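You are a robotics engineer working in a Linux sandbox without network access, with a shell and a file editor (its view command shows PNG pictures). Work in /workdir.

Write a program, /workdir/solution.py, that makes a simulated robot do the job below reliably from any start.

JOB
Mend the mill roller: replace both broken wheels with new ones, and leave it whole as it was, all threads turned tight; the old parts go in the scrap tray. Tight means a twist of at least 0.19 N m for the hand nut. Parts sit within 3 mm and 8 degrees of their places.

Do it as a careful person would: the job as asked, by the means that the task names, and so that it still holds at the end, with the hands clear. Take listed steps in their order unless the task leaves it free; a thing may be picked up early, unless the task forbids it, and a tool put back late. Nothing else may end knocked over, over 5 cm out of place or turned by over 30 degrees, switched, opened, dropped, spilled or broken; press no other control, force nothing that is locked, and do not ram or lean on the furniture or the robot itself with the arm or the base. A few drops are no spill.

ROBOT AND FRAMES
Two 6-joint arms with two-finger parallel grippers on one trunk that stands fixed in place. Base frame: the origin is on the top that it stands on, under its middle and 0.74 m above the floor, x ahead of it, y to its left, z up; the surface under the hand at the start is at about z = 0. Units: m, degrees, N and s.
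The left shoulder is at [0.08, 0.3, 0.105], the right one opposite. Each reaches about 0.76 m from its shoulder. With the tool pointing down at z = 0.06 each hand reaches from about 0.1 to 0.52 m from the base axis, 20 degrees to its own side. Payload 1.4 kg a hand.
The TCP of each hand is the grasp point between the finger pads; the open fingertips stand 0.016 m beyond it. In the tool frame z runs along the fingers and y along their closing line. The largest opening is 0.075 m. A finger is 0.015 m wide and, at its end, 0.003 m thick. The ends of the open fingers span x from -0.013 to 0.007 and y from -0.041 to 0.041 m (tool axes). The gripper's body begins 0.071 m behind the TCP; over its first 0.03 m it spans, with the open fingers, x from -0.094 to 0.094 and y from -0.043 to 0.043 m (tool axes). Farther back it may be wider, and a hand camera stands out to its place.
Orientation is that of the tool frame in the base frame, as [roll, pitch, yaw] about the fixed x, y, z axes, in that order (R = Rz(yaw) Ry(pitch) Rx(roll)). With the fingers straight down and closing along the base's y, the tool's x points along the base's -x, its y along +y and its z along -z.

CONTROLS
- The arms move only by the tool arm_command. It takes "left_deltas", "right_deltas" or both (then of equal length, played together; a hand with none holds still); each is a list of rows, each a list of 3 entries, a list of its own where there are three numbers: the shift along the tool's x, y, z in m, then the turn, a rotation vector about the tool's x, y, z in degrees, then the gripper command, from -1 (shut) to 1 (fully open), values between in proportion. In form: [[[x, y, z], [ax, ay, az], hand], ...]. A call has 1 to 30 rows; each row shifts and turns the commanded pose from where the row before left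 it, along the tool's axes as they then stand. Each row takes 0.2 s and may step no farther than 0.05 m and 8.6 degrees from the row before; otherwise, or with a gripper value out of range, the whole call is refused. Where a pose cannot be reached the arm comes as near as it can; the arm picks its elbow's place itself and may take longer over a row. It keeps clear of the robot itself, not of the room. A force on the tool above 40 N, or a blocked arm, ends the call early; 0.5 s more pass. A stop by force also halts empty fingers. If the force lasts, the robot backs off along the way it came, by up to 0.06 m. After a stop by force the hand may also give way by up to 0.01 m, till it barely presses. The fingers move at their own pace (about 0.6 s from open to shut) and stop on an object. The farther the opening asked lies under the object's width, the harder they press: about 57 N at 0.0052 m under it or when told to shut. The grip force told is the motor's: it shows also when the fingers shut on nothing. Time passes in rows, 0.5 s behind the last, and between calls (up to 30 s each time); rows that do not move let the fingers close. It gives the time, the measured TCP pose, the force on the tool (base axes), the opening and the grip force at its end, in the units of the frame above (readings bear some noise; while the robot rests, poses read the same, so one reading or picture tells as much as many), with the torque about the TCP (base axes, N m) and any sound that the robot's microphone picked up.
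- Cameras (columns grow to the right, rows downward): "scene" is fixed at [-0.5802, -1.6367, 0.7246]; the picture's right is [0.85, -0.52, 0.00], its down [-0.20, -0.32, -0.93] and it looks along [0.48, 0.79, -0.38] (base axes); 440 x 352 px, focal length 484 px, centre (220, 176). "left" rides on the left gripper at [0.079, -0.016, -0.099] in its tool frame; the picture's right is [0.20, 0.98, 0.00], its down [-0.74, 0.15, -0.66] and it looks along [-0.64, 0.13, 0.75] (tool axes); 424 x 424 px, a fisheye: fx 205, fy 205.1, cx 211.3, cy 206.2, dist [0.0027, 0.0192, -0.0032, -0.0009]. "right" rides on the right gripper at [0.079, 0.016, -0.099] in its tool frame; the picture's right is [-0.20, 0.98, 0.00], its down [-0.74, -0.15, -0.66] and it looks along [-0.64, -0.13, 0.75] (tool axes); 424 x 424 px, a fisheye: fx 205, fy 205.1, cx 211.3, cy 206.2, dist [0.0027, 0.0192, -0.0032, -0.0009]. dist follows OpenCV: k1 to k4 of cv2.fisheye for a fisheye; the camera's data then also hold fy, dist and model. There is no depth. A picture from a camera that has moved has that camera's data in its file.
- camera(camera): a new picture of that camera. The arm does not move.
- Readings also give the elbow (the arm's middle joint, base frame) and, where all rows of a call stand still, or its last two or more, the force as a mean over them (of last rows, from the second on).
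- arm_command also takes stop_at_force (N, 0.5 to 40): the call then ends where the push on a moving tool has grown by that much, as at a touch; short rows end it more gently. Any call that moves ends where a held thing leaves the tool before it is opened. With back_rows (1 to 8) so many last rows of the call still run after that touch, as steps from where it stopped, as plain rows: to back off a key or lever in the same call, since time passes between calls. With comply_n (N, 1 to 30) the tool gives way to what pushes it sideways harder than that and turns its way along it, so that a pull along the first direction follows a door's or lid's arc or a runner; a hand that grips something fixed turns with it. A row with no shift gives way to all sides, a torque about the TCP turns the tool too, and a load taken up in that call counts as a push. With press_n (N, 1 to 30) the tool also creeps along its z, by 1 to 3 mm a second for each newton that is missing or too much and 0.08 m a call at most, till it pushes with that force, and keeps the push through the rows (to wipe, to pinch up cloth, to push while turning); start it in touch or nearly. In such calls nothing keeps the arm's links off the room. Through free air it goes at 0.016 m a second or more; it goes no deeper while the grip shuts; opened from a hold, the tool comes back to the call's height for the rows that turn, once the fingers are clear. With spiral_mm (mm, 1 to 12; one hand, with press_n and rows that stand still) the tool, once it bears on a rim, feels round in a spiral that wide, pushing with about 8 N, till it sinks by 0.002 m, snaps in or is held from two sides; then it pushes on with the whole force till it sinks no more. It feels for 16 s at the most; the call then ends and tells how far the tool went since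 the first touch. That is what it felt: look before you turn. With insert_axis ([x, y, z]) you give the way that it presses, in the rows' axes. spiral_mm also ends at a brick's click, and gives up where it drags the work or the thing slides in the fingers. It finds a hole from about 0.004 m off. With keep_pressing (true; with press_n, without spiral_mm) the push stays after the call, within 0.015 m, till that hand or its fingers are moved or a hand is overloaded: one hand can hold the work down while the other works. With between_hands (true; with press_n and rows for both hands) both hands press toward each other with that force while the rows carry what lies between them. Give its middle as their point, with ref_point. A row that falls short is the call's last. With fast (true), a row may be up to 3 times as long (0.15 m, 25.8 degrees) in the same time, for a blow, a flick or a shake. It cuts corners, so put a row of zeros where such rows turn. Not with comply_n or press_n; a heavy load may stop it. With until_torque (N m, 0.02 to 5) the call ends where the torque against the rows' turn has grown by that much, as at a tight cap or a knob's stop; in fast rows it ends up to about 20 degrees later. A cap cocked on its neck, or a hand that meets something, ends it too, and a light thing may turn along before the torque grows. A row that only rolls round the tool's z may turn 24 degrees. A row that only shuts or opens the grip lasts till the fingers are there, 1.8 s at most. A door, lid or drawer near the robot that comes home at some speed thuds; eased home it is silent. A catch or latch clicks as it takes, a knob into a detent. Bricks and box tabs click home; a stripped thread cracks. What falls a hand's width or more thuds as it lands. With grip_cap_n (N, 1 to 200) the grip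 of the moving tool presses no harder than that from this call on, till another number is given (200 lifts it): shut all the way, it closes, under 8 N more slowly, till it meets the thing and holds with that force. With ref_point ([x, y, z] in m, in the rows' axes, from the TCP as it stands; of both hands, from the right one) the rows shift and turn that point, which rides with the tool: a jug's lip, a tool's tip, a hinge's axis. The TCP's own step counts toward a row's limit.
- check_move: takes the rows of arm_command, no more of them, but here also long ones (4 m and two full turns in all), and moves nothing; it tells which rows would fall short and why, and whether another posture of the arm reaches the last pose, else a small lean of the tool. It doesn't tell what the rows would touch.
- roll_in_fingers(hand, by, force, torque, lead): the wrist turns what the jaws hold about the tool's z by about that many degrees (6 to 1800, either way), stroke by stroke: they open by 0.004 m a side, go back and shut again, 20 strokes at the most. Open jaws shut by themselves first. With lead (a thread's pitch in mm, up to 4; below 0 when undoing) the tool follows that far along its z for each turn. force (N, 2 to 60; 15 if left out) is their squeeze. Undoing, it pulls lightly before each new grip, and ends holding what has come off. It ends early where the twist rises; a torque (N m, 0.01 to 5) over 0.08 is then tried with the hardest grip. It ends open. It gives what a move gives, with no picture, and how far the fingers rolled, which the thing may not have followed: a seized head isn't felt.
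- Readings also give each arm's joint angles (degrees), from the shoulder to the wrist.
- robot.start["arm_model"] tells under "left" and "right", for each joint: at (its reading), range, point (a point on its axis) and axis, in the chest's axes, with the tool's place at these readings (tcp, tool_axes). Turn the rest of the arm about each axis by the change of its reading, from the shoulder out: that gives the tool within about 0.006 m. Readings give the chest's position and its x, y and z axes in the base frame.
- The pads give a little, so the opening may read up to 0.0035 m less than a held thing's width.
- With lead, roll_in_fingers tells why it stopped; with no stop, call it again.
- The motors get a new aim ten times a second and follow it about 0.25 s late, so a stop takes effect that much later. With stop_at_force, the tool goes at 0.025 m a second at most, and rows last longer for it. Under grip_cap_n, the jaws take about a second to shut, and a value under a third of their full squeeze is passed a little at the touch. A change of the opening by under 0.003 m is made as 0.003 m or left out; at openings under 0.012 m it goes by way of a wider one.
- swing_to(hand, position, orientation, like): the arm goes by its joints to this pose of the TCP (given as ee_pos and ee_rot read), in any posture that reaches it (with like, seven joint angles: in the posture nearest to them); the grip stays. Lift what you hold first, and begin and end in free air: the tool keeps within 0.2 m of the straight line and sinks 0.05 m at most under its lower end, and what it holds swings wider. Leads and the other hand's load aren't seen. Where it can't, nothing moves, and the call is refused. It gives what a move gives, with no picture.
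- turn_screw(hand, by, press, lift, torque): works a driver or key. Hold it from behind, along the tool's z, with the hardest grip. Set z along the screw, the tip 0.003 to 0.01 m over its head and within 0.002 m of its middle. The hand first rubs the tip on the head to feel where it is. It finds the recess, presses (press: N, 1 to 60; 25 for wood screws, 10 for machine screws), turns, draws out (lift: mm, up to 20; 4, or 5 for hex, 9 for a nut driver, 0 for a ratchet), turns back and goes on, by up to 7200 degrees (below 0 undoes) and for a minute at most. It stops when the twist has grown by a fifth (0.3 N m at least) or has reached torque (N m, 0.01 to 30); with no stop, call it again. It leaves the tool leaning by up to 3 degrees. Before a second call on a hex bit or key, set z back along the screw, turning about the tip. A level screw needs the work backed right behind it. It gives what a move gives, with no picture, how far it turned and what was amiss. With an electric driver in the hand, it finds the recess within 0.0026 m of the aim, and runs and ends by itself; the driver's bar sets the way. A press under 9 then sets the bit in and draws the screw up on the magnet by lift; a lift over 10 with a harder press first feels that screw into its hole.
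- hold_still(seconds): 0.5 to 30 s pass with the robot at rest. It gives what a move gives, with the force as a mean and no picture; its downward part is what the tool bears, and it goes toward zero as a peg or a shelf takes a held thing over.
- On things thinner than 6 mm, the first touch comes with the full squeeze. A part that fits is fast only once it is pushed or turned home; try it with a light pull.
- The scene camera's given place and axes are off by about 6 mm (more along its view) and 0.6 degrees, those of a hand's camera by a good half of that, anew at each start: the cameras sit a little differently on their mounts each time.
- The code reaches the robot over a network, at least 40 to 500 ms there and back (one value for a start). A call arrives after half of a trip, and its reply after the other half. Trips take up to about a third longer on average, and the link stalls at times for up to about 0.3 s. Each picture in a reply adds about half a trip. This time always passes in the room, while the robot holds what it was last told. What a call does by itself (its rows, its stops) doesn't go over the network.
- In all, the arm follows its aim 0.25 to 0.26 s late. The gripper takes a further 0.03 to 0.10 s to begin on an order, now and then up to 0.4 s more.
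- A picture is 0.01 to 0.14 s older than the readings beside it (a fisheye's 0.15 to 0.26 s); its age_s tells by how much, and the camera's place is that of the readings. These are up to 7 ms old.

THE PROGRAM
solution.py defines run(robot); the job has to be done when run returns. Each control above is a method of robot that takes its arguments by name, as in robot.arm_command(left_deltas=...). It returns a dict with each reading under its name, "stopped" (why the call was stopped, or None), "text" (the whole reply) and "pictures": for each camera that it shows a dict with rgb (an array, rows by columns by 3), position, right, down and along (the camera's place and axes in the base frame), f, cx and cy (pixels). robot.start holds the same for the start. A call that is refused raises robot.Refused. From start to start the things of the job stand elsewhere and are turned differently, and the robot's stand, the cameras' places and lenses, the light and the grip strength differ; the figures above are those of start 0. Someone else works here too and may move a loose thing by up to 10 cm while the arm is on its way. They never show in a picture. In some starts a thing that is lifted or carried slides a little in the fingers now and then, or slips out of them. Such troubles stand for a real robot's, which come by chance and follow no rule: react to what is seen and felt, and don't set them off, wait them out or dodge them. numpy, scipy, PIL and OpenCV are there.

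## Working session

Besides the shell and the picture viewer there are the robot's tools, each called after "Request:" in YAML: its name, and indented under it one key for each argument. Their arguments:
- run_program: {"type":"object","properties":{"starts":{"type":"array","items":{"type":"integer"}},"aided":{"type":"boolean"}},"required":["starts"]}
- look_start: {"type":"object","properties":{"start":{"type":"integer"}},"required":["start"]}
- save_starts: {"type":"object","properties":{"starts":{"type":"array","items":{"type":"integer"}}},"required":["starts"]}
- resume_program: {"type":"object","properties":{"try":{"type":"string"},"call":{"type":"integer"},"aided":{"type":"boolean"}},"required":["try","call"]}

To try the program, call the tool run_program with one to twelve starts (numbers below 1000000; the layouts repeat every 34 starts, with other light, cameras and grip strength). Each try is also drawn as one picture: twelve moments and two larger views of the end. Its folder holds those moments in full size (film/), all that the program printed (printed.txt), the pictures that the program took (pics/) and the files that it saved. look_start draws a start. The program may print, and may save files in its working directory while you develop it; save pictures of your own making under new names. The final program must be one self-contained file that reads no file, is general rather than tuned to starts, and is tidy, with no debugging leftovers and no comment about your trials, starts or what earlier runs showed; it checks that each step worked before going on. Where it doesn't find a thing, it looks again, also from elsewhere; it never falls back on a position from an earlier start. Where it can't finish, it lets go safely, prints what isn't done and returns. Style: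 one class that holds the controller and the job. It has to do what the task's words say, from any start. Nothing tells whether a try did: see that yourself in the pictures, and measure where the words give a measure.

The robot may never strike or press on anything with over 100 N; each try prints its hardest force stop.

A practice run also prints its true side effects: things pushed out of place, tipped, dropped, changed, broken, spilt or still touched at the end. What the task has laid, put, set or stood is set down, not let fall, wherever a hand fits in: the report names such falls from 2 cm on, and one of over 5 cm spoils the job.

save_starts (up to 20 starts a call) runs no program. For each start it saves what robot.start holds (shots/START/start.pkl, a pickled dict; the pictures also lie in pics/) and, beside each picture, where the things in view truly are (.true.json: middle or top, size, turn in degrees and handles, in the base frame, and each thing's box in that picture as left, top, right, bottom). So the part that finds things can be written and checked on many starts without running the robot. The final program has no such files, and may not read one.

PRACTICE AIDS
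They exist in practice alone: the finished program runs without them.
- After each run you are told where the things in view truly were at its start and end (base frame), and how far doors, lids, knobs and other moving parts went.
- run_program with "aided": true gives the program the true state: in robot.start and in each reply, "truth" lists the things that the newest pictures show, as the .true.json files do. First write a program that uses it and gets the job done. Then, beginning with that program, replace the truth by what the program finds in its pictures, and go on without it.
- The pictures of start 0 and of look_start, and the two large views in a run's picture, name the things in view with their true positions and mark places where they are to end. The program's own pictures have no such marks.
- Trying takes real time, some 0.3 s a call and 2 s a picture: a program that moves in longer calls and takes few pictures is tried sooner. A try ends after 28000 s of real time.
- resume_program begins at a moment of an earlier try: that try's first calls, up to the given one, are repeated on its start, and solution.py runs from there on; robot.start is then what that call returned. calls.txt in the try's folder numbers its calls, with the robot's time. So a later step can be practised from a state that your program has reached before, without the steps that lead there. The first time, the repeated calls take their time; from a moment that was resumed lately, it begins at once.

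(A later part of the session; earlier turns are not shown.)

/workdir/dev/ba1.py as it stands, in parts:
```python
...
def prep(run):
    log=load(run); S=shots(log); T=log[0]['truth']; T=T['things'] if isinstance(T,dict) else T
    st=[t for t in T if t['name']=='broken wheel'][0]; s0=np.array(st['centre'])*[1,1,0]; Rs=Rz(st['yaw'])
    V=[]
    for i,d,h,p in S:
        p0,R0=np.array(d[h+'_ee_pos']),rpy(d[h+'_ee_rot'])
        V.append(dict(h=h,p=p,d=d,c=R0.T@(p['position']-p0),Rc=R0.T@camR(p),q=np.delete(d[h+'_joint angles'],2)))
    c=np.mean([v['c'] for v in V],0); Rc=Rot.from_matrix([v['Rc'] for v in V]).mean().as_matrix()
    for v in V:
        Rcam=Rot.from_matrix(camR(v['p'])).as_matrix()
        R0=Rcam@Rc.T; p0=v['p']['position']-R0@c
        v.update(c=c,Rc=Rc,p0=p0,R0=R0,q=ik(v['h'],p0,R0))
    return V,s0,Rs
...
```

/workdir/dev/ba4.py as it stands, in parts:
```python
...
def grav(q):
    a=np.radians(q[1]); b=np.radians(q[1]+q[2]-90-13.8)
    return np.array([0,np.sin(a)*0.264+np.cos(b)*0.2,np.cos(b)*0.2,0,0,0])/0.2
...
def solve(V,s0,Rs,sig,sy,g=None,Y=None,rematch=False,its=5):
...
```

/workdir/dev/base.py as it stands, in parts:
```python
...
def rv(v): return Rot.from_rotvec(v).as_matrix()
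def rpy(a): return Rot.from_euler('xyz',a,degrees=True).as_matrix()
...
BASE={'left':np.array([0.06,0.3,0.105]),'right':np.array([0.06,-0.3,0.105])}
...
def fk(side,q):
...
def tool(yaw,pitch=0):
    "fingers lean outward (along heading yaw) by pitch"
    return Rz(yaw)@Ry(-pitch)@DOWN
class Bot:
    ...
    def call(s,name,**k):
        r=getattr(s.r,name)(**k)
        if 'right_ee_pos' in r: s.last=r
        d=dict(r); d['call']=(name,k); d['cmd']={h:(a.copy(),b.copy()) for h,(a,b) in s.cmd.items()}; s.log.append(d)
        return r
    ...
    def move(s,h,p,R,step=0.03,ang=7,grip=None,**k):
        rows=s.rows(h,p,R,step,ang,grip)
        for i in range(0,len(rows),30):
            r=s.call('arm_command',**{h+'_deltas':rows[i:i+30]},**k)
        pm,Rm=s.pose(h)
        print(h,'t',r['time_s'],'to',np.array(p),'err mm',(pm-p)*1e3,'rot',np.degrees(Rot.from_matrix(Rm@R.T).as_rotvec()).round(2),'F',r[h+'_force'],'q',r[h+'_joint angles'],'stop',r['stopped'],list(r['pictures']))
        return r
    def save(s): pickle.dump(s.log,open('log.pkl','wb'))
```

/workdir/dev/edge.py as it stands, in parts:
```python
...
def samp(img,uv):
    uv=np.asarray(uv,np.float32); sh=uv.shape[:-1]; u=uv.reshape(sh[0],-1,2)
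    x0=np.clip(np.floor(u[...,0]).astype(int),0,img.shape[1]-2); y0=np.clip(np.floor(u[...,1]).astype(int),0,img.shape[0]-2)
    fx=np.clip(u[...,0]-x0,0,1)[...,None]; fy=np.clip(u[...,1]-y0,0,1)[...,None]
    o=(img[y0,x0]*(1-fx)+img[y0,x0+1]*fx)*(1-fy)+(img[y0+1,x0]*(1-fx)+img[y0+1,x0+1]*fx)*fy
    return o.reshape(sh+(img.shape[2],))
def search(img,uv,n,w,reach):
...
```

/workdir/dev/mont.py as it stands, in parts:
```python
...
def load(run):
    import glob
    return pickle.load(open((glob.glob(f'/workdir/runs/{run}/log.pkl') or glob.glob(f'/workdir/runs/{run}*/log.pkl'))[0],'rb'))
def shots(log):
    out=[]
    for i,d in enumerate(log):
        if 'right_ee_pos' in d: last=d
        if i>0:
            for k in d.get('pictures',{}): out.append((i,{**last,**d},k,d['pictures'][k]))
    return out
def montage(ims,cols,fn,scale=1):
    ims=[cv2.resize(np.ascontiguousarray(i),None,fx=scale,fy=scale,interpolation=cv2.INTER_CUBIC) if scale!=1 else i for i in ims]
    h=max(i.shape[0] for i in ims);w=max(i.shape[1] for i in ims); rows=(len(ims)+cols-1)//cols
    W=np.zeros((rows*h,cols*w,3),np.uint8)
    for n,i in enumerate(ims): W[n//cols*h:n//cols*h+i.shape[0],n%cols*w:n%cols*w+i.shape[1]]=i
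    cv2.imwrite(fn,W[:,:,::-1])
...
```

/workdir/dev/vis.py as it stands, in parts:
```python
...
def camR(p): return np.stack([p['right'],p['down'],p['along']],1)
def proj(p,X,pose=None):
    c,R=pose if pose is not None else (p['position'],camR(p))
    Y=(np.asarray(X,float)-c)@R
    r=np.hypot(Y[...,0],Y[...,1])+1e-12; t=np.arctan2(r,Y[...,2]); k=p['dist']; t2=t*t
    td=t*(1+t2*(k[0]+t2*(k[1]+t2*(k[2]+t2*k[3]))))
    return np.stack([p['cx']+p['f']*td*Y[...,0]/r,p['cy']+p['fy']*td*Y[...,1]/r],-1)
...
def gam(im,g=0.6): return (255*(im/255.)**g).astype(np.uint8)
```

```bash
cd /workdir/dev; cat > ba5.py <<'E'
from ba4 import *
res=pickle.load(open('ba4.pkl','rb'))
for run in ('006_start6',):
    V,s0,Rs,g,Y=res[run]
    for n in range(1,20): print(n,(V[n]['q']-V[n-1]['q']).round(0),Y[n].round(2))
ims=[]
for run,(V,s0,Rs,g,Y) in res.items():
    im=np.median([v['p']['rgb'] for v in V],0).astype(np.uint8)
    ims.append(gam(im[150:370,70:360],0.6))
montage(ims,2,'../pics/a.png',3)
E
python3 ba5.py
```

```text
1 [ 0.  4.  5.  0. -0. -0.] [-0.04 -0.04 -0.09  0.1   0.02  0.02]
2 [ 0. -6.  3.  2.  0.  0.] [ 0.05 -0.03 -0.01  0.01  0.03 -0.02]
3 [-0.  6. -3. -2. -0. -0.] [-0.04 -0.07 -0.05  0.09  0.02  0.02]
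4 [-0.  6. -4. -2. -0. -0.] [-0.07 -0.11 -0.15  0.17 -0.05 -0.03]
5 [ 0. -6.  4.  2.  0.  0.] [ 0.06  0.01 -0.01  0.04 -0.04 -0.05]
6 [10. -0.  0. -0.  0.  0.] [-0.13 -0.08 -0.02  0.26  0.28 -0.1 ]
7 [-10.  -0.   0.   0.  -0.  -0.] [ 0.02 -0.05 -0.09  0.07  0.01 -0.02]
8 [-10.   0.  -0.   0.   0.  -0.] [ 0.23  0.02 -0.01 -0.15 -0.35  0.02]
9 [10.  0. -0. -0. -0.  0.] [ 0.03 -0.02 -0.07  0.08 -0.03 -0.01]
10 [  9.  -3.   3.  -1.   2. -31.] [-0.35  0.01  0.18  0.11  0.61 -0.32]
11 [  8.  -7.   7.  -2.   3. -33.] [-0.49  0.12  0.29 -0.06  1.35 -0.61]
12 [-17.  11. -10.   3.  -5.  63.] [ 0.08 -0.09 -0.08  0.1  -0.01 -0.11]
13 [-9. -3.  3. -1. -3. 32.] [ 0.34  0.15 -0.15 -0.35 -0.56  0.12]
14 [-8. -7.  7. -2. -3. 33.] [ 0.36  0.33 -0.13 -1.04 -0.85  0.25]
15 [ 17.  11. -10.   3.   5. -63.] [-0.05 -0.02 -0.05  0.05 -0.04  0.08]
16 [  0. -23.   6.  -2.   0.  -0.] [ 0.12  0.06  0.45 -0.11 -0.19  0.04]
17 [-0. 16. -4. -2. -0. -1.] [ 0.02  0.14  0.2  -0.01 -0.09  0.02]
18 [35. 16.  5.  4.  0. 25.] [-0.05 -0.2  -0.07  0.48  0.75 -0.16]
19 [  0.  -0.  14. -14.   0.   0.] [-0.16 -0.09  0.07  0.46  0.87 -0.23]
```

View /workdir/pics/a.png

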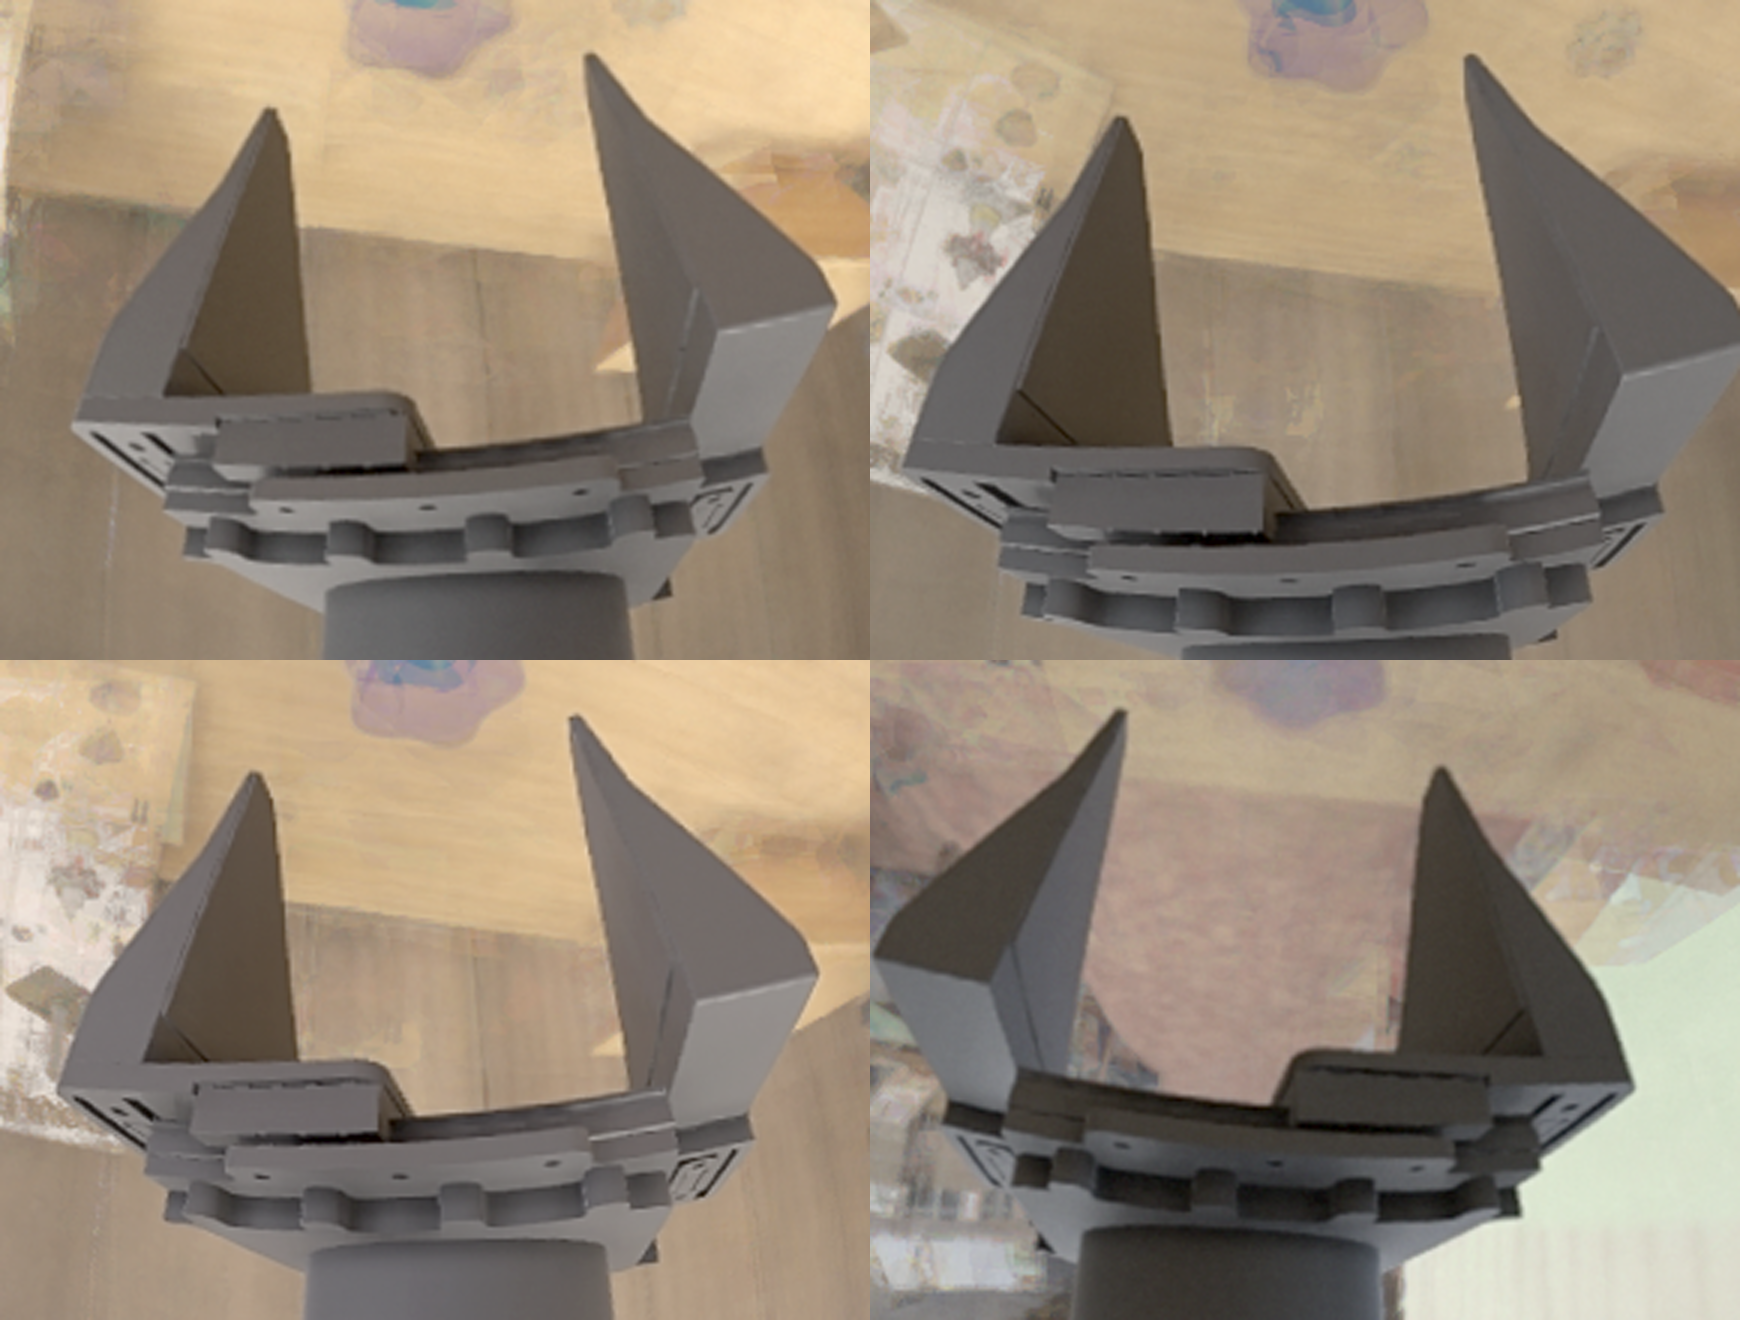

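```bash
cd /workdir/dev; cat > ba6.py <<'E'
import ba4
from ba4 import *
res=pickle.load(open('ba4.pkl','rb'))
def setup(v,y,g,s0,Rs):
    p=dict(v['p']); p['f']*=1+g[12]/100; p['fy']*=1+g[12]/100; p['cx']+=g[13]; p['cy']+=g[14]; p['dist']=p['dist']+[g[15]/100,0,0,0]
    q=v['q']+g[6:12]+y+grav(v['q'])*[0,g[16],g[17],0,0,0]+(v['q']-[30,-15,100,80,90,0])*g[23:29]/100
    p1,R1=fk(v['h'],q); p1,R1=p1+R1@g[:3]*1e-3,R1@rv(np.radians(g[3:6]))
    B=BASE[v['h']]*[1,1,0]; Rb=rv(np.radians([g[21],g[22],0])); p1=B+Rb@(p1-B)+g[18:21]*1e-3; R1=Rb@R1
    return p,(Rs.T@(p1+R1@v['c']-s0),Rs.T@R1@v['Rc'])
ba4.setup=setup
if __name__=='__main__':
  for run,(V,s0,Rs,g,Y) in res.items():
    sig=np.array([5,5,5,.4,.4,.4,2,2,2,2,2,3]+[1e-4]*17); sy=np.full(6,0.07); g=np.r_[g,np.zeros(10)]
    print(run)
    T={21:2,22:2}; X={18:5,19:5,20:5}
    for name,ch in (('base',{}),('tilt',T),('t+xyz',{**T,**X}),('+grav',{**T,**X,16:1,17:1}),('+f',{**T,**X,12:2}),('+intr',{**T,**X,12:3,13:3,14:3,15:1}),('+gain',{**T,**X,**{k:2 for k in range(23,29)}})):
        s=sig.copy()
        for k,x in ch.items(): s[k]=x
        g2,Y2,sd,med,c=solve(V,s0,Rs,s,sy,g,None,False,5)
        print(f'{name:6}',' '.join(f'{a:.1f}' for a,b in zip(g2,s) if b>1e-3),'| med',med.round(3),'cost',round(c),'Y',Y2.std(0).round(2))
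E
time python3 ba6.py
```

```text
006_start1
base   2.3 0.4 -7.1 0.3 -0.3 0.0 0.0 0.1 -0.2 0.5 0.3 1.0 | med 0.091 cost 1112 Y [0.05 0.06 0.09 0.1  0.08 0.05]
tilt   0.4 0.2 -5.4 0.3 0.2 0.0 -0.2 1.3 0.1 0.0 0.1 0.8 0.5 -1.7 | med 0.083 cost 870 Y [0.06 0.03 0.07 0.09 0.07 0.05]
t+xyz  1.3 1.5 -11.5 0.4 0.2 0.0 -0.1 1.5 0.1 -0.2 -0.2 1.0 3.0 -1.9 -5.7 0.5 -2.0 | med 0.082 cost 750 Y [0.05 0.03 0.04 0.04 0.04 0.04]
+grav  1.5 1.5 -11.6 0.4 0.1 0.0 -0.1 1.4 -0.7 0.0 -0.2 1.0 0.3 0.7 3.2 -1.7 -6.3 0.5 -2.0 | med 0.082 cost 739 Y [0.05 0.03 0.03 0.04 0.04 0.04]
+f     0.8 1.4 -11.5 0.4 0.2 0.0 -0.1 1.4 0.3 -0.3 -0.2 0.9 -0.3 3.0 -1.8 -5.8 0.5 -2.0 | med 0.081 cost 746 Y [0.05 0.03 0.04 0.04 0.04 0.05]
+intr  3.3 1.9 -9.3 0.3 0.7 0.0 -0.1 0.7 0.5 -0.2 -0.1 1.0 -0.2 0.1 -3.5 -0.4 3.4 -1.8 -5.3 0.1 -1.4 | med 0.079 cost 690 Y [0.04 0.03 0.03 0.04 0.04 0.04]
+gain  2.5 1.4 -11.8 0.4 0.0 0.0 -0.0 1.6 0.1 -0.2 -0.1 1.0 3.6 -1.5 -5.2 0.5 -1.9 0.1 1.1 0.5 0.8 -0.8 -0.4 | med 0.081 cost 709 Y [0.04 0.03 0.03 0.04 0.03 0.03]
006_start6
base   -12.1 -2.1 8.8 -0.2 0.5 0.1 0.5 1.1 -1.3 3.7 3.0 3.7 | med 0.097 cost 3519 Y [0.22 0.09 0.19 0.24 0.49 0.15]
tilt   -11.7 -2.1 8.5 -0.2 0.4 0.1 0.6 0.9 -1.3 3.8 3.1 3.7 -0.1 0.3 | med 0.096 cost 3515 Y [0.22 0.09 0.19 0.24 0.49 0.15]
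t+xyz  -4.9 1.7 -2.3 0.4 0.3 0.1 0.5 1.4 0.1 3.0 2.1 3.6 15.7 -0.3 -7.9 0.6 -1.4 | med 0.077 cost 731 Y [0.06 0.03 0.03 0.03 0.05 0.05]
+grav  -4.8 1.6 -2.5 0.4 0.3 0.1 0.5 1.5 -0.6 3.1 2.1 3.6 -0.0 0.6 15.7 -0.3 -8.3 0.6 -1.4 | med 0.078 cost 729 Y [0.06 0.03 0.03 0.03 0.05 0.05]
+f     -5.1 1.6 -2.2 0.4 0.3 0.1 0.5 1.4 0.1 3.0 2.1 3.6 -0.1 15.6 -0.3 -7.9 0.6 -1.4 | med 0.077 cost 730 Y [0.06 0.03 0.03 0.03 0.05 0.05]
+intr  -3.2 2.1 -0.3 0.2 0.8 0.1 0.6 0.8 0.3 3.1 2.2 3.7 -0.1 0.2 -2.8 -0.3 15.9 -0.3 -7.6 0.3 -0.9 | med 0.076 cost 700 Y [0.05 0.03 0.03 0.04 0.05 0.05]
+gain  -4.1 1.6 -3.8 0.4 0.2 0.1 0.5 1.4 0.5 2.7 2.1 3.7 16.3 -0.0 -7.4 0.6 -1.4 0.3 0.4 0.3 0.8 -0.4 -0.4 | med 0.077 cost 692 Y [0.04 0.03 0.03 0.03 0.05 0.03]
006_start9
base   -5.5 3.8 -2.2 0.4 -0.1 -0.0 -0.5 0.6 -0.4 2.3 0.7 -0.3 | med 0.089 cost 2868 Y [0.2  0.08 0.15 0.18 0.46 0.15]
tilt   -5.3 3.3 -2.2 0.3 -0.2 -0.0 -0.6 0.5 -0.5 2.4 0.6 -0.4 -0.4 -0.0 | med 0.089 cost 2848 Y [0.2  0.07 0.14 0.18 0.46 0.15]
t+xyz  0.7 5.5 -11.5 0.5 -0.1 -0.0 -0.5 1.0 0.6 1.9 0.2 -0.3 13.0 2.2 -7.3 0.4 -1.5 | med 0.076 cost 617 Y [0.05 0.03 0.03 0.03 0.04 0.04]
+grav  0.9 5.4 -11.7 0.5 -0.2 -0.0 -0.5 0.9 -0.3 2.1 0.2 -0.3 0.2 0.8 13.2 2.3 -8.0 0.3 -1.5 | med 0.075 cost 609 Y [0.05 0.02 0.03 0.03 0.04 0.04]
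+f     0.6 5.4 -11.5 0.5 -0.2 -0.0 -0.5 1.0 0.6 1.9 0.2 -0.3 -0.1 13.0 2.2 -7.4 0.4 -1.5 | med 0.075 cost 617 Y [0.05 0.03 0.03 0.03 0.04 0.04]
+intr  2.6 5.5 -9.6 0.4 0.3 -0.0 -0.4 0.4 0.7 2.0 0.2 -0.2 -0.0 -0.2 -2.8 -0.3 13.2 2.3 -7.0 0.1 -1.1 | med 0.073 cost 579 Y [0.04 0.02 0.03 0.03 0.03 0.04]
+gain  1.7 5.4 -10.5 0.4 -0.3 -0.0 -0.5 1.0 0.3 2.2 0.2 -0.2 13.5 2.5 -7.1 0.3 -1.5 0.1 0.8 0.5 0.2 -1.3 -0.4 | med 0.074 cost 582 Y [0.03 0.02 0.03 0.03 0.03 0.02]
006_start17
base   4.1 2.6 -7.8 -0.2 -0.6 0.0 0.5 0.9 -0.4 -0.1 -0.5 -3.0 | med 0.128 cost 1671 Y [0.05 0.05 0.06 0.06 0.05 0.05]
tilt   2.2 3.5 -5.1 0.0 -0.1 0.0 -0.2 1.9 -0.3 -0.4 -1.0 -3.4 -0.3 -2.0 | med 0.111 cost 1363 Y [0.06 0.04 0.06 0.06 0.05 0.04]
t+xyz  2.3 3.9 -8.4 0.1 -0.1 0.0 -0.2 2.0 -0.3 -0.5 -0.9 -3.4 -0.6 -0.9 -3.1 -0.4 -2.0 | med 0.111 cost 1342 Y [0.05 0.04 0.06 0.04 0.04 0.04]
+grav  2.5 3.9 -8.8 0.1 -0.1 0.0 -0.2 2.1 -2.2 -0.2 -0.9 -3.4 -0.0 1.7 -0.4 -1.1 -4.5 -0.4 -2.0 | med 0.109 cost 1321 Y [0.05 0.04 0.04 0.05 0.04 0.04]
+f     1.0 4.1 -7.4 0.0 -0.1 0.0 -0.3 1.9 -0.1 -0.7 -0.9 -3.4 -0.6 -0.5 -1.0 -3.0 -0.4 -2.0 | med 0.112 cost 1327 Y [0.06 0.04 0.05 0.04 0.04 0.04]
+intr  4.4 3.5 -4.5 0.2 0.8 0.0 -0.2 0.7 0.3 -0.6 -1.0 -3.4 -0.6 0.1 -5.1 -0.5 -0.1 -1.3 -2.7 0.3 -1.3 | med 0.104 cost 1236 Y [0.04 0.04 0.04 0.04 0.04 0.03]
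+gain  3.0 3.9 -6.8 0.0 -0.2 0.0 -0.3 2.5 -0.9 -0.1 -1.0 -3.5 -0.4 -1.1 -3.0 -0.5 -2.1 -0.3 0.7 1.1 0.8 -1.8 -0.2 | med 0.108 cost 1298 Y [0.04 0.04 0.04 0.05 0.04 0.04]
real	0m16.118s
user	0m15.664s
sys	0m0.128s
```

```bash
cd /workdir; cat > dev/e3.py <<'E'
def run(robot):
    b=Bot(robot)
    try:
        b.move('left',[0.30,0.25,0.2],tool(-10,10))
        b.move('left',[0.22,0.12,0.16],tool(-50,0))
        b.move('left',[0.25,0.08,0.10],tool(-20,-20))
        b.move('right',[0.36,-0.15,0.13],tool(0,0))
        b.move('right',[0.40,-0.10,0.08],tool(-20,-20))
        for g in (1,0.5,0,-0.4,-1):
            r=b.call('arm_command',left_deltas=[[[0,0,0],[0,0,0],g]]*4,right_deltas=[[[0,0,0],[0,0,0],g]]*4)
            print(g,r['left_finger_gap'],r['right_finger_gap'])
            b.call('camera',camera='left');b.call('camera',camera='right')
    finally:
        b.save()
E
sed -i "s/^        print(h,'t',r\['time_s'\].*/        pass/" dev/base.py; cat dev/base.py dev/e3.py > solution.py
```

```text
(no output)
```

Request:
run_program:
  starts: [1]

```text
start 1: the program ran to its end; ended at 21 s after 20 calls; force stops 0; side effects: none; picture: runs/007_start1/film.png
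truly, at the start (base frame, m): crusher wheel middle [0.225, -0.2, 0.034], turned -90.0 degrees; crusher wheel middle [0.225, -0.2, 0.061], turned -90.0 degrees; crusher wheel middle [0.165, -0.046, 0.009], turned 174.0 degrees; crusher wheel middle [0.301, -0.008, 0.009], turned 81.0 degrees; drive gear middle [0.225, -0.2, 0.141], turned -90.0 degrees; hand nut middle [0.223, -0.2, 0.163], turned -90.0 degrees; broken wheel middle [0.225, -0.2, 0.088], turned -90.0 degrees; broken wheel middle [0.225, -0.2, 0.115], turned -90.0 degrees; apple mill hopper middle [0.5, 0.24, 0.072], turned -82.0 degrees; leaflet middle [0.406, -0.566, 0.133], turned -86.0 degrees; scrap tray middle [0.19, -0.5, 0.015], turned -90.0 degrees
truly, at the end (base frame, m): crusher wheel middle [0.225, -0.2, 0.034], turned -90.0 degrees; spacer middle [0.225, -0.2, 0.048], turned -90.0 degrees; crusher wheel middle [0.225, -0.2, 0.061], turned -90.0 degrees; spacer middle [0.225, -0.2, 0.075], turned -90.0 degrees; crusher wheel middle [0.165, -0.046, 0.009], turned 174.0 degrees; spacer middle [0.225, -0.2, 0.101], turned -90.0 degrees; crusher wheel middle [0.301, -0.008, 0.009], turned 81.0 degrees; spacer middle [0.225, -0.2, 0.128], turned -90.0 degrees; drive gear middle [0.225, -0.2, 0.141], turned -90.0 degrees; hand nut middle [0.223, -0.2, 0.163], turned -90.0 degrees; broken wheel middle [0.225, -0.2, 0.088], turned -90.0 degrees; broken wheel middle [0.225, -0.2, 0.115], turned -90.0 degrees; scrap top [0.19, -0.5, 0.004], turned -90.0 degrees; apple mill hopper middle [0.5, 0.24, 0.072], turned -82.0 degrees; scrap tray middle [0.19, -0.5, 0.015], turned -90.0 degrees; leaflet middle [0.406, -0.566, 0.133], turned -86.0 degrees
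1 0.075 0.075
0.5 0.056 0.056
0 0.038 0.038
-0.4 0.023 0.023
-1 0.0 0.0
```

```bash
cd /workdir/dev; python3 -c "
from vis import *
S=shots(load('007'))
ims=[gam(np.array(S[i][3]['rgb'])[140:330,80:350],0.7) for i in (1,5,7,9)]
montage(ims,2,'../pics/a.png',3)
"
```

```text
(no output)
```

View /workdir/pics/a.png

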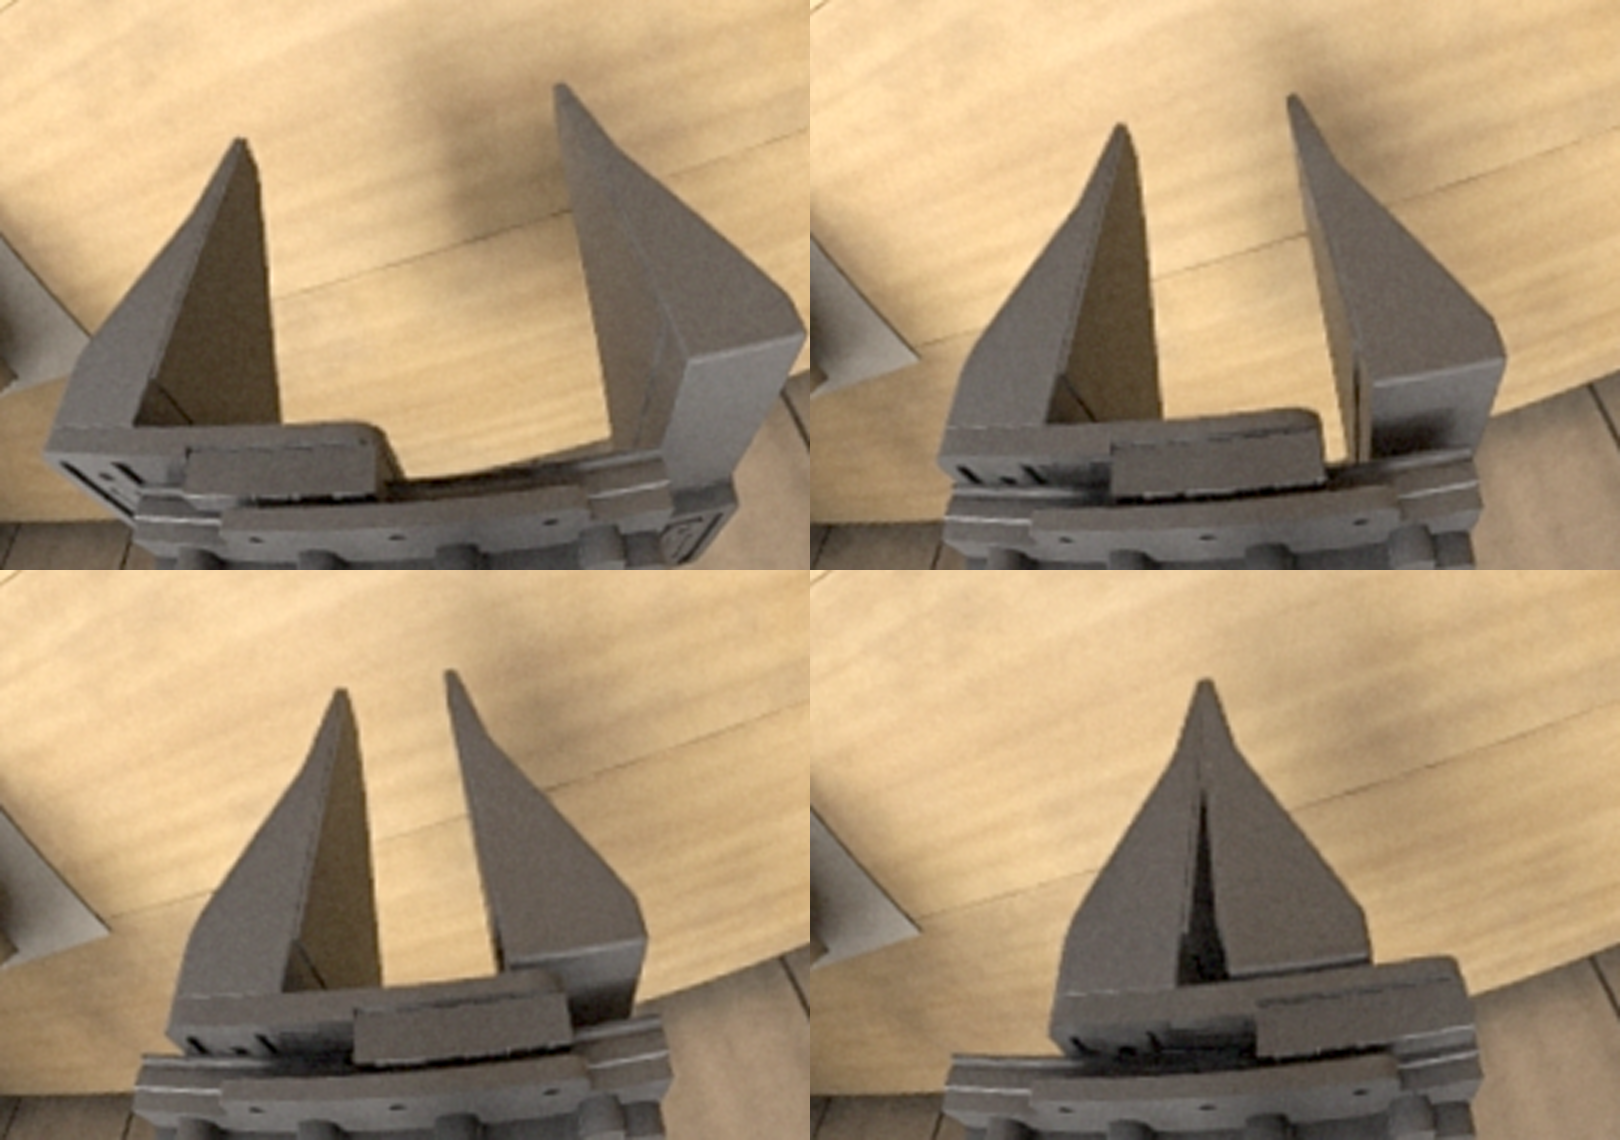

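```bash
cd /workdir/dev; cat > fing.py <<'E'
from edge import *
import os
CAM={'right':(np.array([0.079,0.016,-0.099]),),'left':(np.array([0.079,-0.016,-0.099]),)}
def mount(d,h,p):
    R0=rpy(d[h+'_ee_rot']); return R0.T@(p['position']-d[h+'_ee_pos']),Rot.from_matrix(R0.T@camR(p)).as_matrix()
def verts(g):
    x0,t0,x1,x2,y2,y3,z3,y4,z4,y5=g
    return np.array([[x2,y2,-40],[x1,0,16],[x0,0,16],[x0,t0,16],[x0,y3,z3],[x0,y4,z4],[x0,y5,-56]])*1e-3
SEG=[(0,1,14,.05,.92),(1,2,2,.3,.7),(2,3,1,.5,.5),(3,4,7,.12,.9),(4,5,12,.06,.94),(5,6,4,.2,.8)]
def model(g,gap):
    V=verts(g); P=[];T=[];K=[]
    for s in (-1,1):
        for a,b,n,u0,u1 in SEG:
            for u in np.linspace(u0,u1,n):
                P.append((V[a]+u*(V[b]-V[a])+[0,gap/2,0])*[1,s,1]);T.append((V[b]-V[a])*[1,s,1]*s);K.append(a)
    T=np.array(T); return np.array(P),T/np.linalg.norm(T,axis=1)[:,None],np.array(K)
def match(p,pose,g,gap,reach):
    P,T,K=model(g,gap); uv=proj(p,P,pose); t=proj(p,P+T*1e-4,pose)-uv; t/=np.linalg.norm(t,axis=1)[:,None]; n=t[:,::-1]*[1,-1]
    d,s=search(p['rgb'].astype(np.float32),uv,n,np.tile([.6,.5,.2],(len(P),1)),reach)
    ok=(s>0.08)&((K>1)|(np.abs(P[:,1]-pose[0][1])>0.008)&((P[:,1]-pose[0][1])*P[:,1]>0))
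    return ok,uv+d[:,None]*n,n
if __name__=='__main__':
    S=shots(load('007')); gaps=np.repeat([0.075,0.05625,0.0375,0.0225,0],2)
    px=lambda X,Y,ox=0,oy=0:(80+(X-ox)/3-.33,140+(Y-oy)/3-.33)
    H=[(1,-1,2,px(243,139)),(1,1,2,px(555,85)),(1,-1,1,px(258,172)),(1,-1,4,px(190,215)),(1,-1,5,px(75,360)),(1,-1,6,px(46,445)),(1,1,4,px(620,152)),(1,1,5,px(788,292)),(1,1,6,px(804,335)),
       (9,-1,2,px(1205,679,810,570)),(9,-1,4,px(1175,750,810,570)),(9,1,4,px(1237,748,810,570)),(9,-1,5,px(1072,920,810,570)),(9,1,5,px(1362,912,810,570)),(1,-1,0,px(279,400)),(1,1,0,px(604,390)),(5,-1,0,px(1160,390,810,0))]
    M={h:mount(S[i][1],h,S[i][3]) for i,h in enumerate(('left','right'))}
    def pose(h,x): return M[h][0]+x[:3]*1e-3,rv(np.radians(x[3:]))@M[h][1]
    g=np.array([6,2,-3,-50,1,7,-5,24,-45,26.])
    def f(x):
        V=verts(x[6:]); return np.r_[np.concatenate([proj(S[i][3],(V[k]+[0,gaps[i]/2,0])*[1,s,1],pose('right',x[:6]))-uv for i,s,k,uv in H]),x[:3]/20,x[3:6]*3,(x[6]-6)*10,(x[6:]-g)/50]
    s=least_squares(f,np.r_[np.zeros(6),g]); print(s.x.round(1),np.abs(s.fun).max())
    g=s.x[6:]; X={'right':s.x[:6],'left':np.zeros(6)}
    def coarse(p,h,g,gap,M0):
        im=cv2.GaussianBlur(np.log(p['rgb'].astype(np.float32)[...,0]+10),(0,0),1.2); G=np.clip(np.dstack([cv2.Sobel(im,-1,1,0),cv2.Sobel(im,-1,0,1)]),-.5,.8)
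        G=np.dstack([cv2.Sobel(im,-1,1,0),cv2.Sobel(im,-1,0,1)])
        P,T,K=model(g,gap); uv=proj(p,P,M0); t=proj(p,P+T*1e-4,M0)-uv; t/=np.linalg.norm(t,axis=1)[:,None]; n=t[:,::-1]*[1,-1]
        D=np.array([(a,b,c) for a in np.arange(-10,10.1,1) for b in np.arange(-10,10.1,1) for c in np.arange(-21,21.1,3)])@M0[1].T
        sc=np.clip(np.abs((samp(G,proj(p,P[None]-D[:,None]*1e-3,M0))*n).sum(-1)),0,.7).sum(1)
        return D[sc.argmax()]
    X['left'][:3]=coarse(S[0][3],'left',g,0.075,M['left'])
    for reach in (3,2,2):
        Ms=[match(p,pose(h,X[h]),g,gaps[i],reach) for i,(_,d,h,p) in enumerate(S)]
        def f(x):
            XX={'left':x[:6],'right':x[6:12]}
            return np.r_[np.concatenate([((proj(p,model(x[12:],gaps[i])[0],pose(h,XX[h]))-Ms[i][1])*Ms[i][2]).sum(1)[Ms[i][0]] for i,(_,d,h,p) in enumerate(S)]),x[3:6],x[9:12],(x[12]-6)*10]
        s=least_squares(f,np.r_[X['left'],X['right'],g],loss='cauchy',f_scale=.5); X={'left':s.x[:6],'right':s.x[6:12]}; g=s.x[12:]
        print(s.x.round(2),np.median(abs(s.fun)),len(s.fun))
    R={'left':[],'right':[]}
    for n in list(range(35))+[41]:
        if not os.path.exists(f'../shots/{n}/start.pkl'): continue
        d=pickle.load(open(f'../shots/{n}/start.pkl','rb'))
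        for h in R:
            p=d['pictures'][h]; x=np.r_[coarse(p,h,g,0.075,M[h]),0,0,0]
            for reach in (3,2):
                ok,uv,nn=match(p,pose(h,x),g,0.075,reach); P=model(g,0.075)[0]
                s=least_squares(lambda x:np.r_[((proj(p,P,pose(h,x))-uv)*nn).sum(1)[ok],x[3:]*0.7],x,loss='cauchy',f_scale=.5); x=s.x
            R[h].append(np.r_[x,ok.sum(),np.median(abs(s.fun))])
            if n in (1,6,9,17): print(n,h,R[h][-1].round(2))
    for h in R:
        A=np.array(R[h]); print(h,M[h][0],'mean',A.mean(0).round(2),'sd',A.std(0).round(2),'max',A.max(0).round(2),'cam-axes',(A[:,:3]@M[h][1]).mean(0),(A[:,:3]@M[h][1]).std(0))
    print(verts(g)*1e3)
E
python3 fing.py
```

```text
[ -0.1  -1.1   1.8   0.2  -0.7  -0.4   6.    2.   -4.1 -18.4  -6.2   5.9  -7.4  22.  -45.4  22.2] 7.374665465427086
[ -1.75   2.14   4.46   0.35   0.68   0.48  -0.42  -2.46  -7.69  -0.57   1.1   -1.14   6.     2.85  -7.16 -47.77   0.03   7.3  -11.2   22.89 -50.33  24.17] 0.31015863184774517 595
[ -1.13   1.87   4.88   0.26   0.37   0.43   0.62  -2.33  -7.31  -0.59   0.62  -1.1    6.     2.83  -8.23 -59.17   2.93   7.55 -11.33  23.5  -50.85  24.84] 0.24793052632253312 604
[ -0.75   1.99   5.44   0.28   0.11   0.47   0.97  -2.21  -6.92  -0.56   0.4   -1.06   6.     2.78  -8.47 -60.4    3.33   7.55 -11.2   23.99 -51.61  24.93] 0.24580259596568962 598
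1 left [-1.33  0.59  5.43 -0.03  0.31 -0.04 66.    0.09]
1 right [ 0.32 -1.26 -7.33 -0.33  0.77 -0.74 77.    0.12]
6 left [-4.22 -0.45  6.74  0.37  0.6   0.37 69.    0.14]
6 right [-5.84 -1.52  4.   -0.59  0.83 -0.64 74.    0.13]
9 left [ 2.94 -0.71 -1.59 -0.08  0.06  0.45 73.    0.13]
9 right [ 0.8   2.84 -5.74 -0.4   0.26 -0.48 74.    0.13]
17 left [ 1.97  3.95 -5.57  0.28  0.46  0.05 74.    0.1 ]
17 right [-4.97 -0.73 -0.52 -0.52  0.31 -0.61 75.    0.11]
left [ 0.079  -0.0169 -0.1006] mean [-0.79  1.21  1.77  0.2   0.4   0.31 72.06  0.11] sd [3.13 1.89 3.67 0.22 0.22 0.25 3.59 0.02] max [ 6.02  4.94  8.36  0.6   0.85  0.89 77.    0.16] cam-axes [ 1.0179 -0.3946  2.0103] [1.9517 1.8629 4.4266]
right [ 0.0802  0.0153 -0.0987] mean [-2.32 -1.31 -0.16 -0.55  0.47 -0.85 72.14  0.12] sd [2.64 1.86 4.08 0.21 0.24 0.33 3.67 0.02] max [ 3.91  2.84  6.59 -0.17  0.94 -0.4  77.    0.16] cam-axes [-0.8154  2.0221  1.5432] [1.6802 2.091  4.4544]
[[-60.4048   3.3342 -40.    ]
 [ -8.4668   0.      16.    ]
 [  6.       0.      16.    ]
 [  6.       2.78    16.    ]
 [  6.       7.5513 -11.1976]
 [  6.      23.9883 -51.6126]
 [  6.      24.9301 -56.    ]]
```

```bash
cd /workdir/dev; cat > fing2.py <<'E'
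import fing
from fing import *
S=shots(load('007')); gaps=np.repeat([0.075,0.05625,0.0375,0.0225,0],2)
M={h:mount(S[i][1],h,S[i][3]) for i,h in enumerate(('left','right'))}
def pose(h,x): return M[h][0]+x[:3]*1e-3,rv(np.radians(x[3:]))@M[h][1]
V0=np.array([[-60.4,3.3,-40],[-8.5,0,16],[6,0,16],[6,2.8,16],[6,7.55,-11.2],[6,24,-51.6],[6,24.9,-56]])
SEG=[(0,1,14,.15,.92),(1,2,2,.3,.7),(2,3,1,.5,.5),(3,4,7,.12,.9),(4,5,12,.06,.94)]
def model(g,gap,h):
    V=(V0+g.reshape(7,3))*1e-3; P=[];T=[];K=[]
    for s in (-1,1):
        for a,b,n,u0,u1 in SEG:
            u=np.linspace(u0,u1,n)[:,None]
            P.append((V[a]+u*(V[b]-V[a])+[0,gap/2,0])*[1,s,1]);T.append(np.tile((V[b]-V[a])*[1,s,1]*s,(n,1)));K+=[a]*n
    T=np.concatenate(T); return np.concatenate(P),T/np.linalg.norm(T,axis=1)[:,None],np.array(K)
def match(p,pose,g,gap,reach,h):
    P,T,K=model(g,gap,h); uv=proj(p,P,pose); t=proj(p,P+T*1e-4,pose)-uv; t/=np.linalg.norm(t,axis=1)[:,None]; n=t[:,::-1]*[1,-1]
    d,s=search(p['rgb'].astype(np.float32),uv,n,np.tile([.6,.5,.2],(len(P),1)),reach)
    ok=(s>0.08)&((K>1)|(np.abs(P[:,1]-pose[0][1])>0.008)&((P[:,1]-pose[0][1])*P[:,1]>0))&(gap>0.01)|(s>0.08)&(K>2)
    return ok,uv+d[:,None]*n,n
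def coarse(p,h,g,gap,M0):
    im=cv2.GaussianBlur(np.log(p['rgb'].astype(np.float32)[...,0]+10),(0,0),1.2); G=np.dstack([cv2.Sobel(im,-1,1,0),cv2.Sobel(im,-1,0,1)])
    P,T,K=model(g,gap,h); uv=proj(p,P,M0); t=proj(p,P+T*1e-4,M0)-uv; t/=np.linalg.norm(t,axis=1)[:,None]; n=t[:,::-1]*[1,-1]
    D=np.array([(a,b,c) for a in np.arange(-8,8.1,1) for b in np.arange(-8,8.1,1) for c in np.arange(-15,15.1,3)])@M0[1].T
    return D[np.clip(np.abs((samp(G,proj(p,P[None]-D[:,None]*1e-3,M0))*n).sum(-1)),0,.7).sum(1).argmax()]
G=[(h,[(S[i][3],gaps[i]) for i in range(k,10,2)]) for k,h in enumerate(('left','right'))]
for n in list(range(35))+[41]:
    if n!=1 and os.path.exists(f'../shots/{n}/start.pkl'):
        d=pickle.load(open(f'../shots/{n}/start.pkl','rb')); G+=[(h,[(d['pictures'][h],0.075)]) for h in M]
g=np.zeros(21); X=np.array([np.r_[coarse(L[0][0],h,g,0.075,M[h]),0,0,0] for h,L in G])
sg=np.full((7,3),5.);sg[[1,2,3],2]=0.01;sg[2,1]=1;sg[0,2]=.01;sg[6]=.01; sg=sg.ravel()
sx=np.array([3,3,4,.3,.3,.3])
for it in range(7):
    A=np.diag(1/sg**2);b=g/sg**2;keep=[];R=[]
    for (h,L),x in zip(G,X):
        Ms=[match(p,pose(h,x),g,gap,3 if it<3 else 2,h) for p,gap in L]
        f=lambda x,g:np.concatenate([((proj(p,model(g,gap,h)[0],pose(h,x))-m[1])*m[2]).sum(1)[m[0]] for (p,gap),m in zip(L,Ms)])/0.3
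        r=f(x,g); w=1/np.sqrt(1+r**2/2); R.append(r*.3)
        Jy=np.stack([(f(x+1e-3*e,g)-r)/1e-3 for e in np.eye(6)],1)*w[:,None]; Jg=np.stack([(f(x,g+1e-3*e)-r)/1e-3 for e in np.eye(21)],1)*w[:,None]
        Hy=np.linalg.inv(Jy.T@Jy+np.diag(1/sx**2)); by=Jy.T@(r*w)+x/sx**2; C=Jg.T@Jy
        A+=Jg.T@Jg-C@Hy@C.T; b+=Jg.T@(r*w)-C@Hy@by; keep.append((Hy,by,C))
    dg=-np.linalg.solve(A,b); g=g+dg
    for x,(Hy,by,C) in zip(X,keep): x-=Hy@(by+C.T@dg)
print((V0+g.reshape(7,3)).round(2),[np.median(abs(r)).round(3) for r in R[:6]])
for k in (0,1): print(X[k].round(2),'mean',X[k::2].mean(0).round(2),'sd',X[k::2].std(0).round(2))
print(X[[13,17]].round(2),X[32].round(2))
E
python3 fing2.py
```

```text
[[-56.27   2.97 -40.  ]
 [ -6.39   0.1   16.  ]
 [  6.3    0.53  16.  ]
 [  6.13   3.16  16.  ]
 [  6.24   7.86 -10.97]
 [  5.98  24.94 -51.4 ]
 [  6.    24.9  -56.  ]] [np.float64(0.155), np.float64(0.154), np.float64(0.061), np.float64(0.095), np.float64(0.084), np.float64(0.073)]
[ 0.57 -0.41  4.61 -0.33 -0.19 -0.26] mean [ 0.75 -0.11  1.13 -0.13 -0.02 -0.05] sd [3.16 2.03 3.64 0.19 0.19 0.15]
[ 2.31  0.15 -7.81  0.05  0.17 -0.4 ] mean [-0.82  0.69 -0.82 -0.09  0.03 -0.24] sd [2.65 2.07 4.05 0.16 0.2  0.15]
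[[-4.37 -0.01  3.38 -0.21  0.39 -0.19]
 [ 2.38  4.35 -6.5   0.05 -0.13 -0.15]] [ 3.65  2.78 -6.3  -0.02  0.05 -0.24]
```

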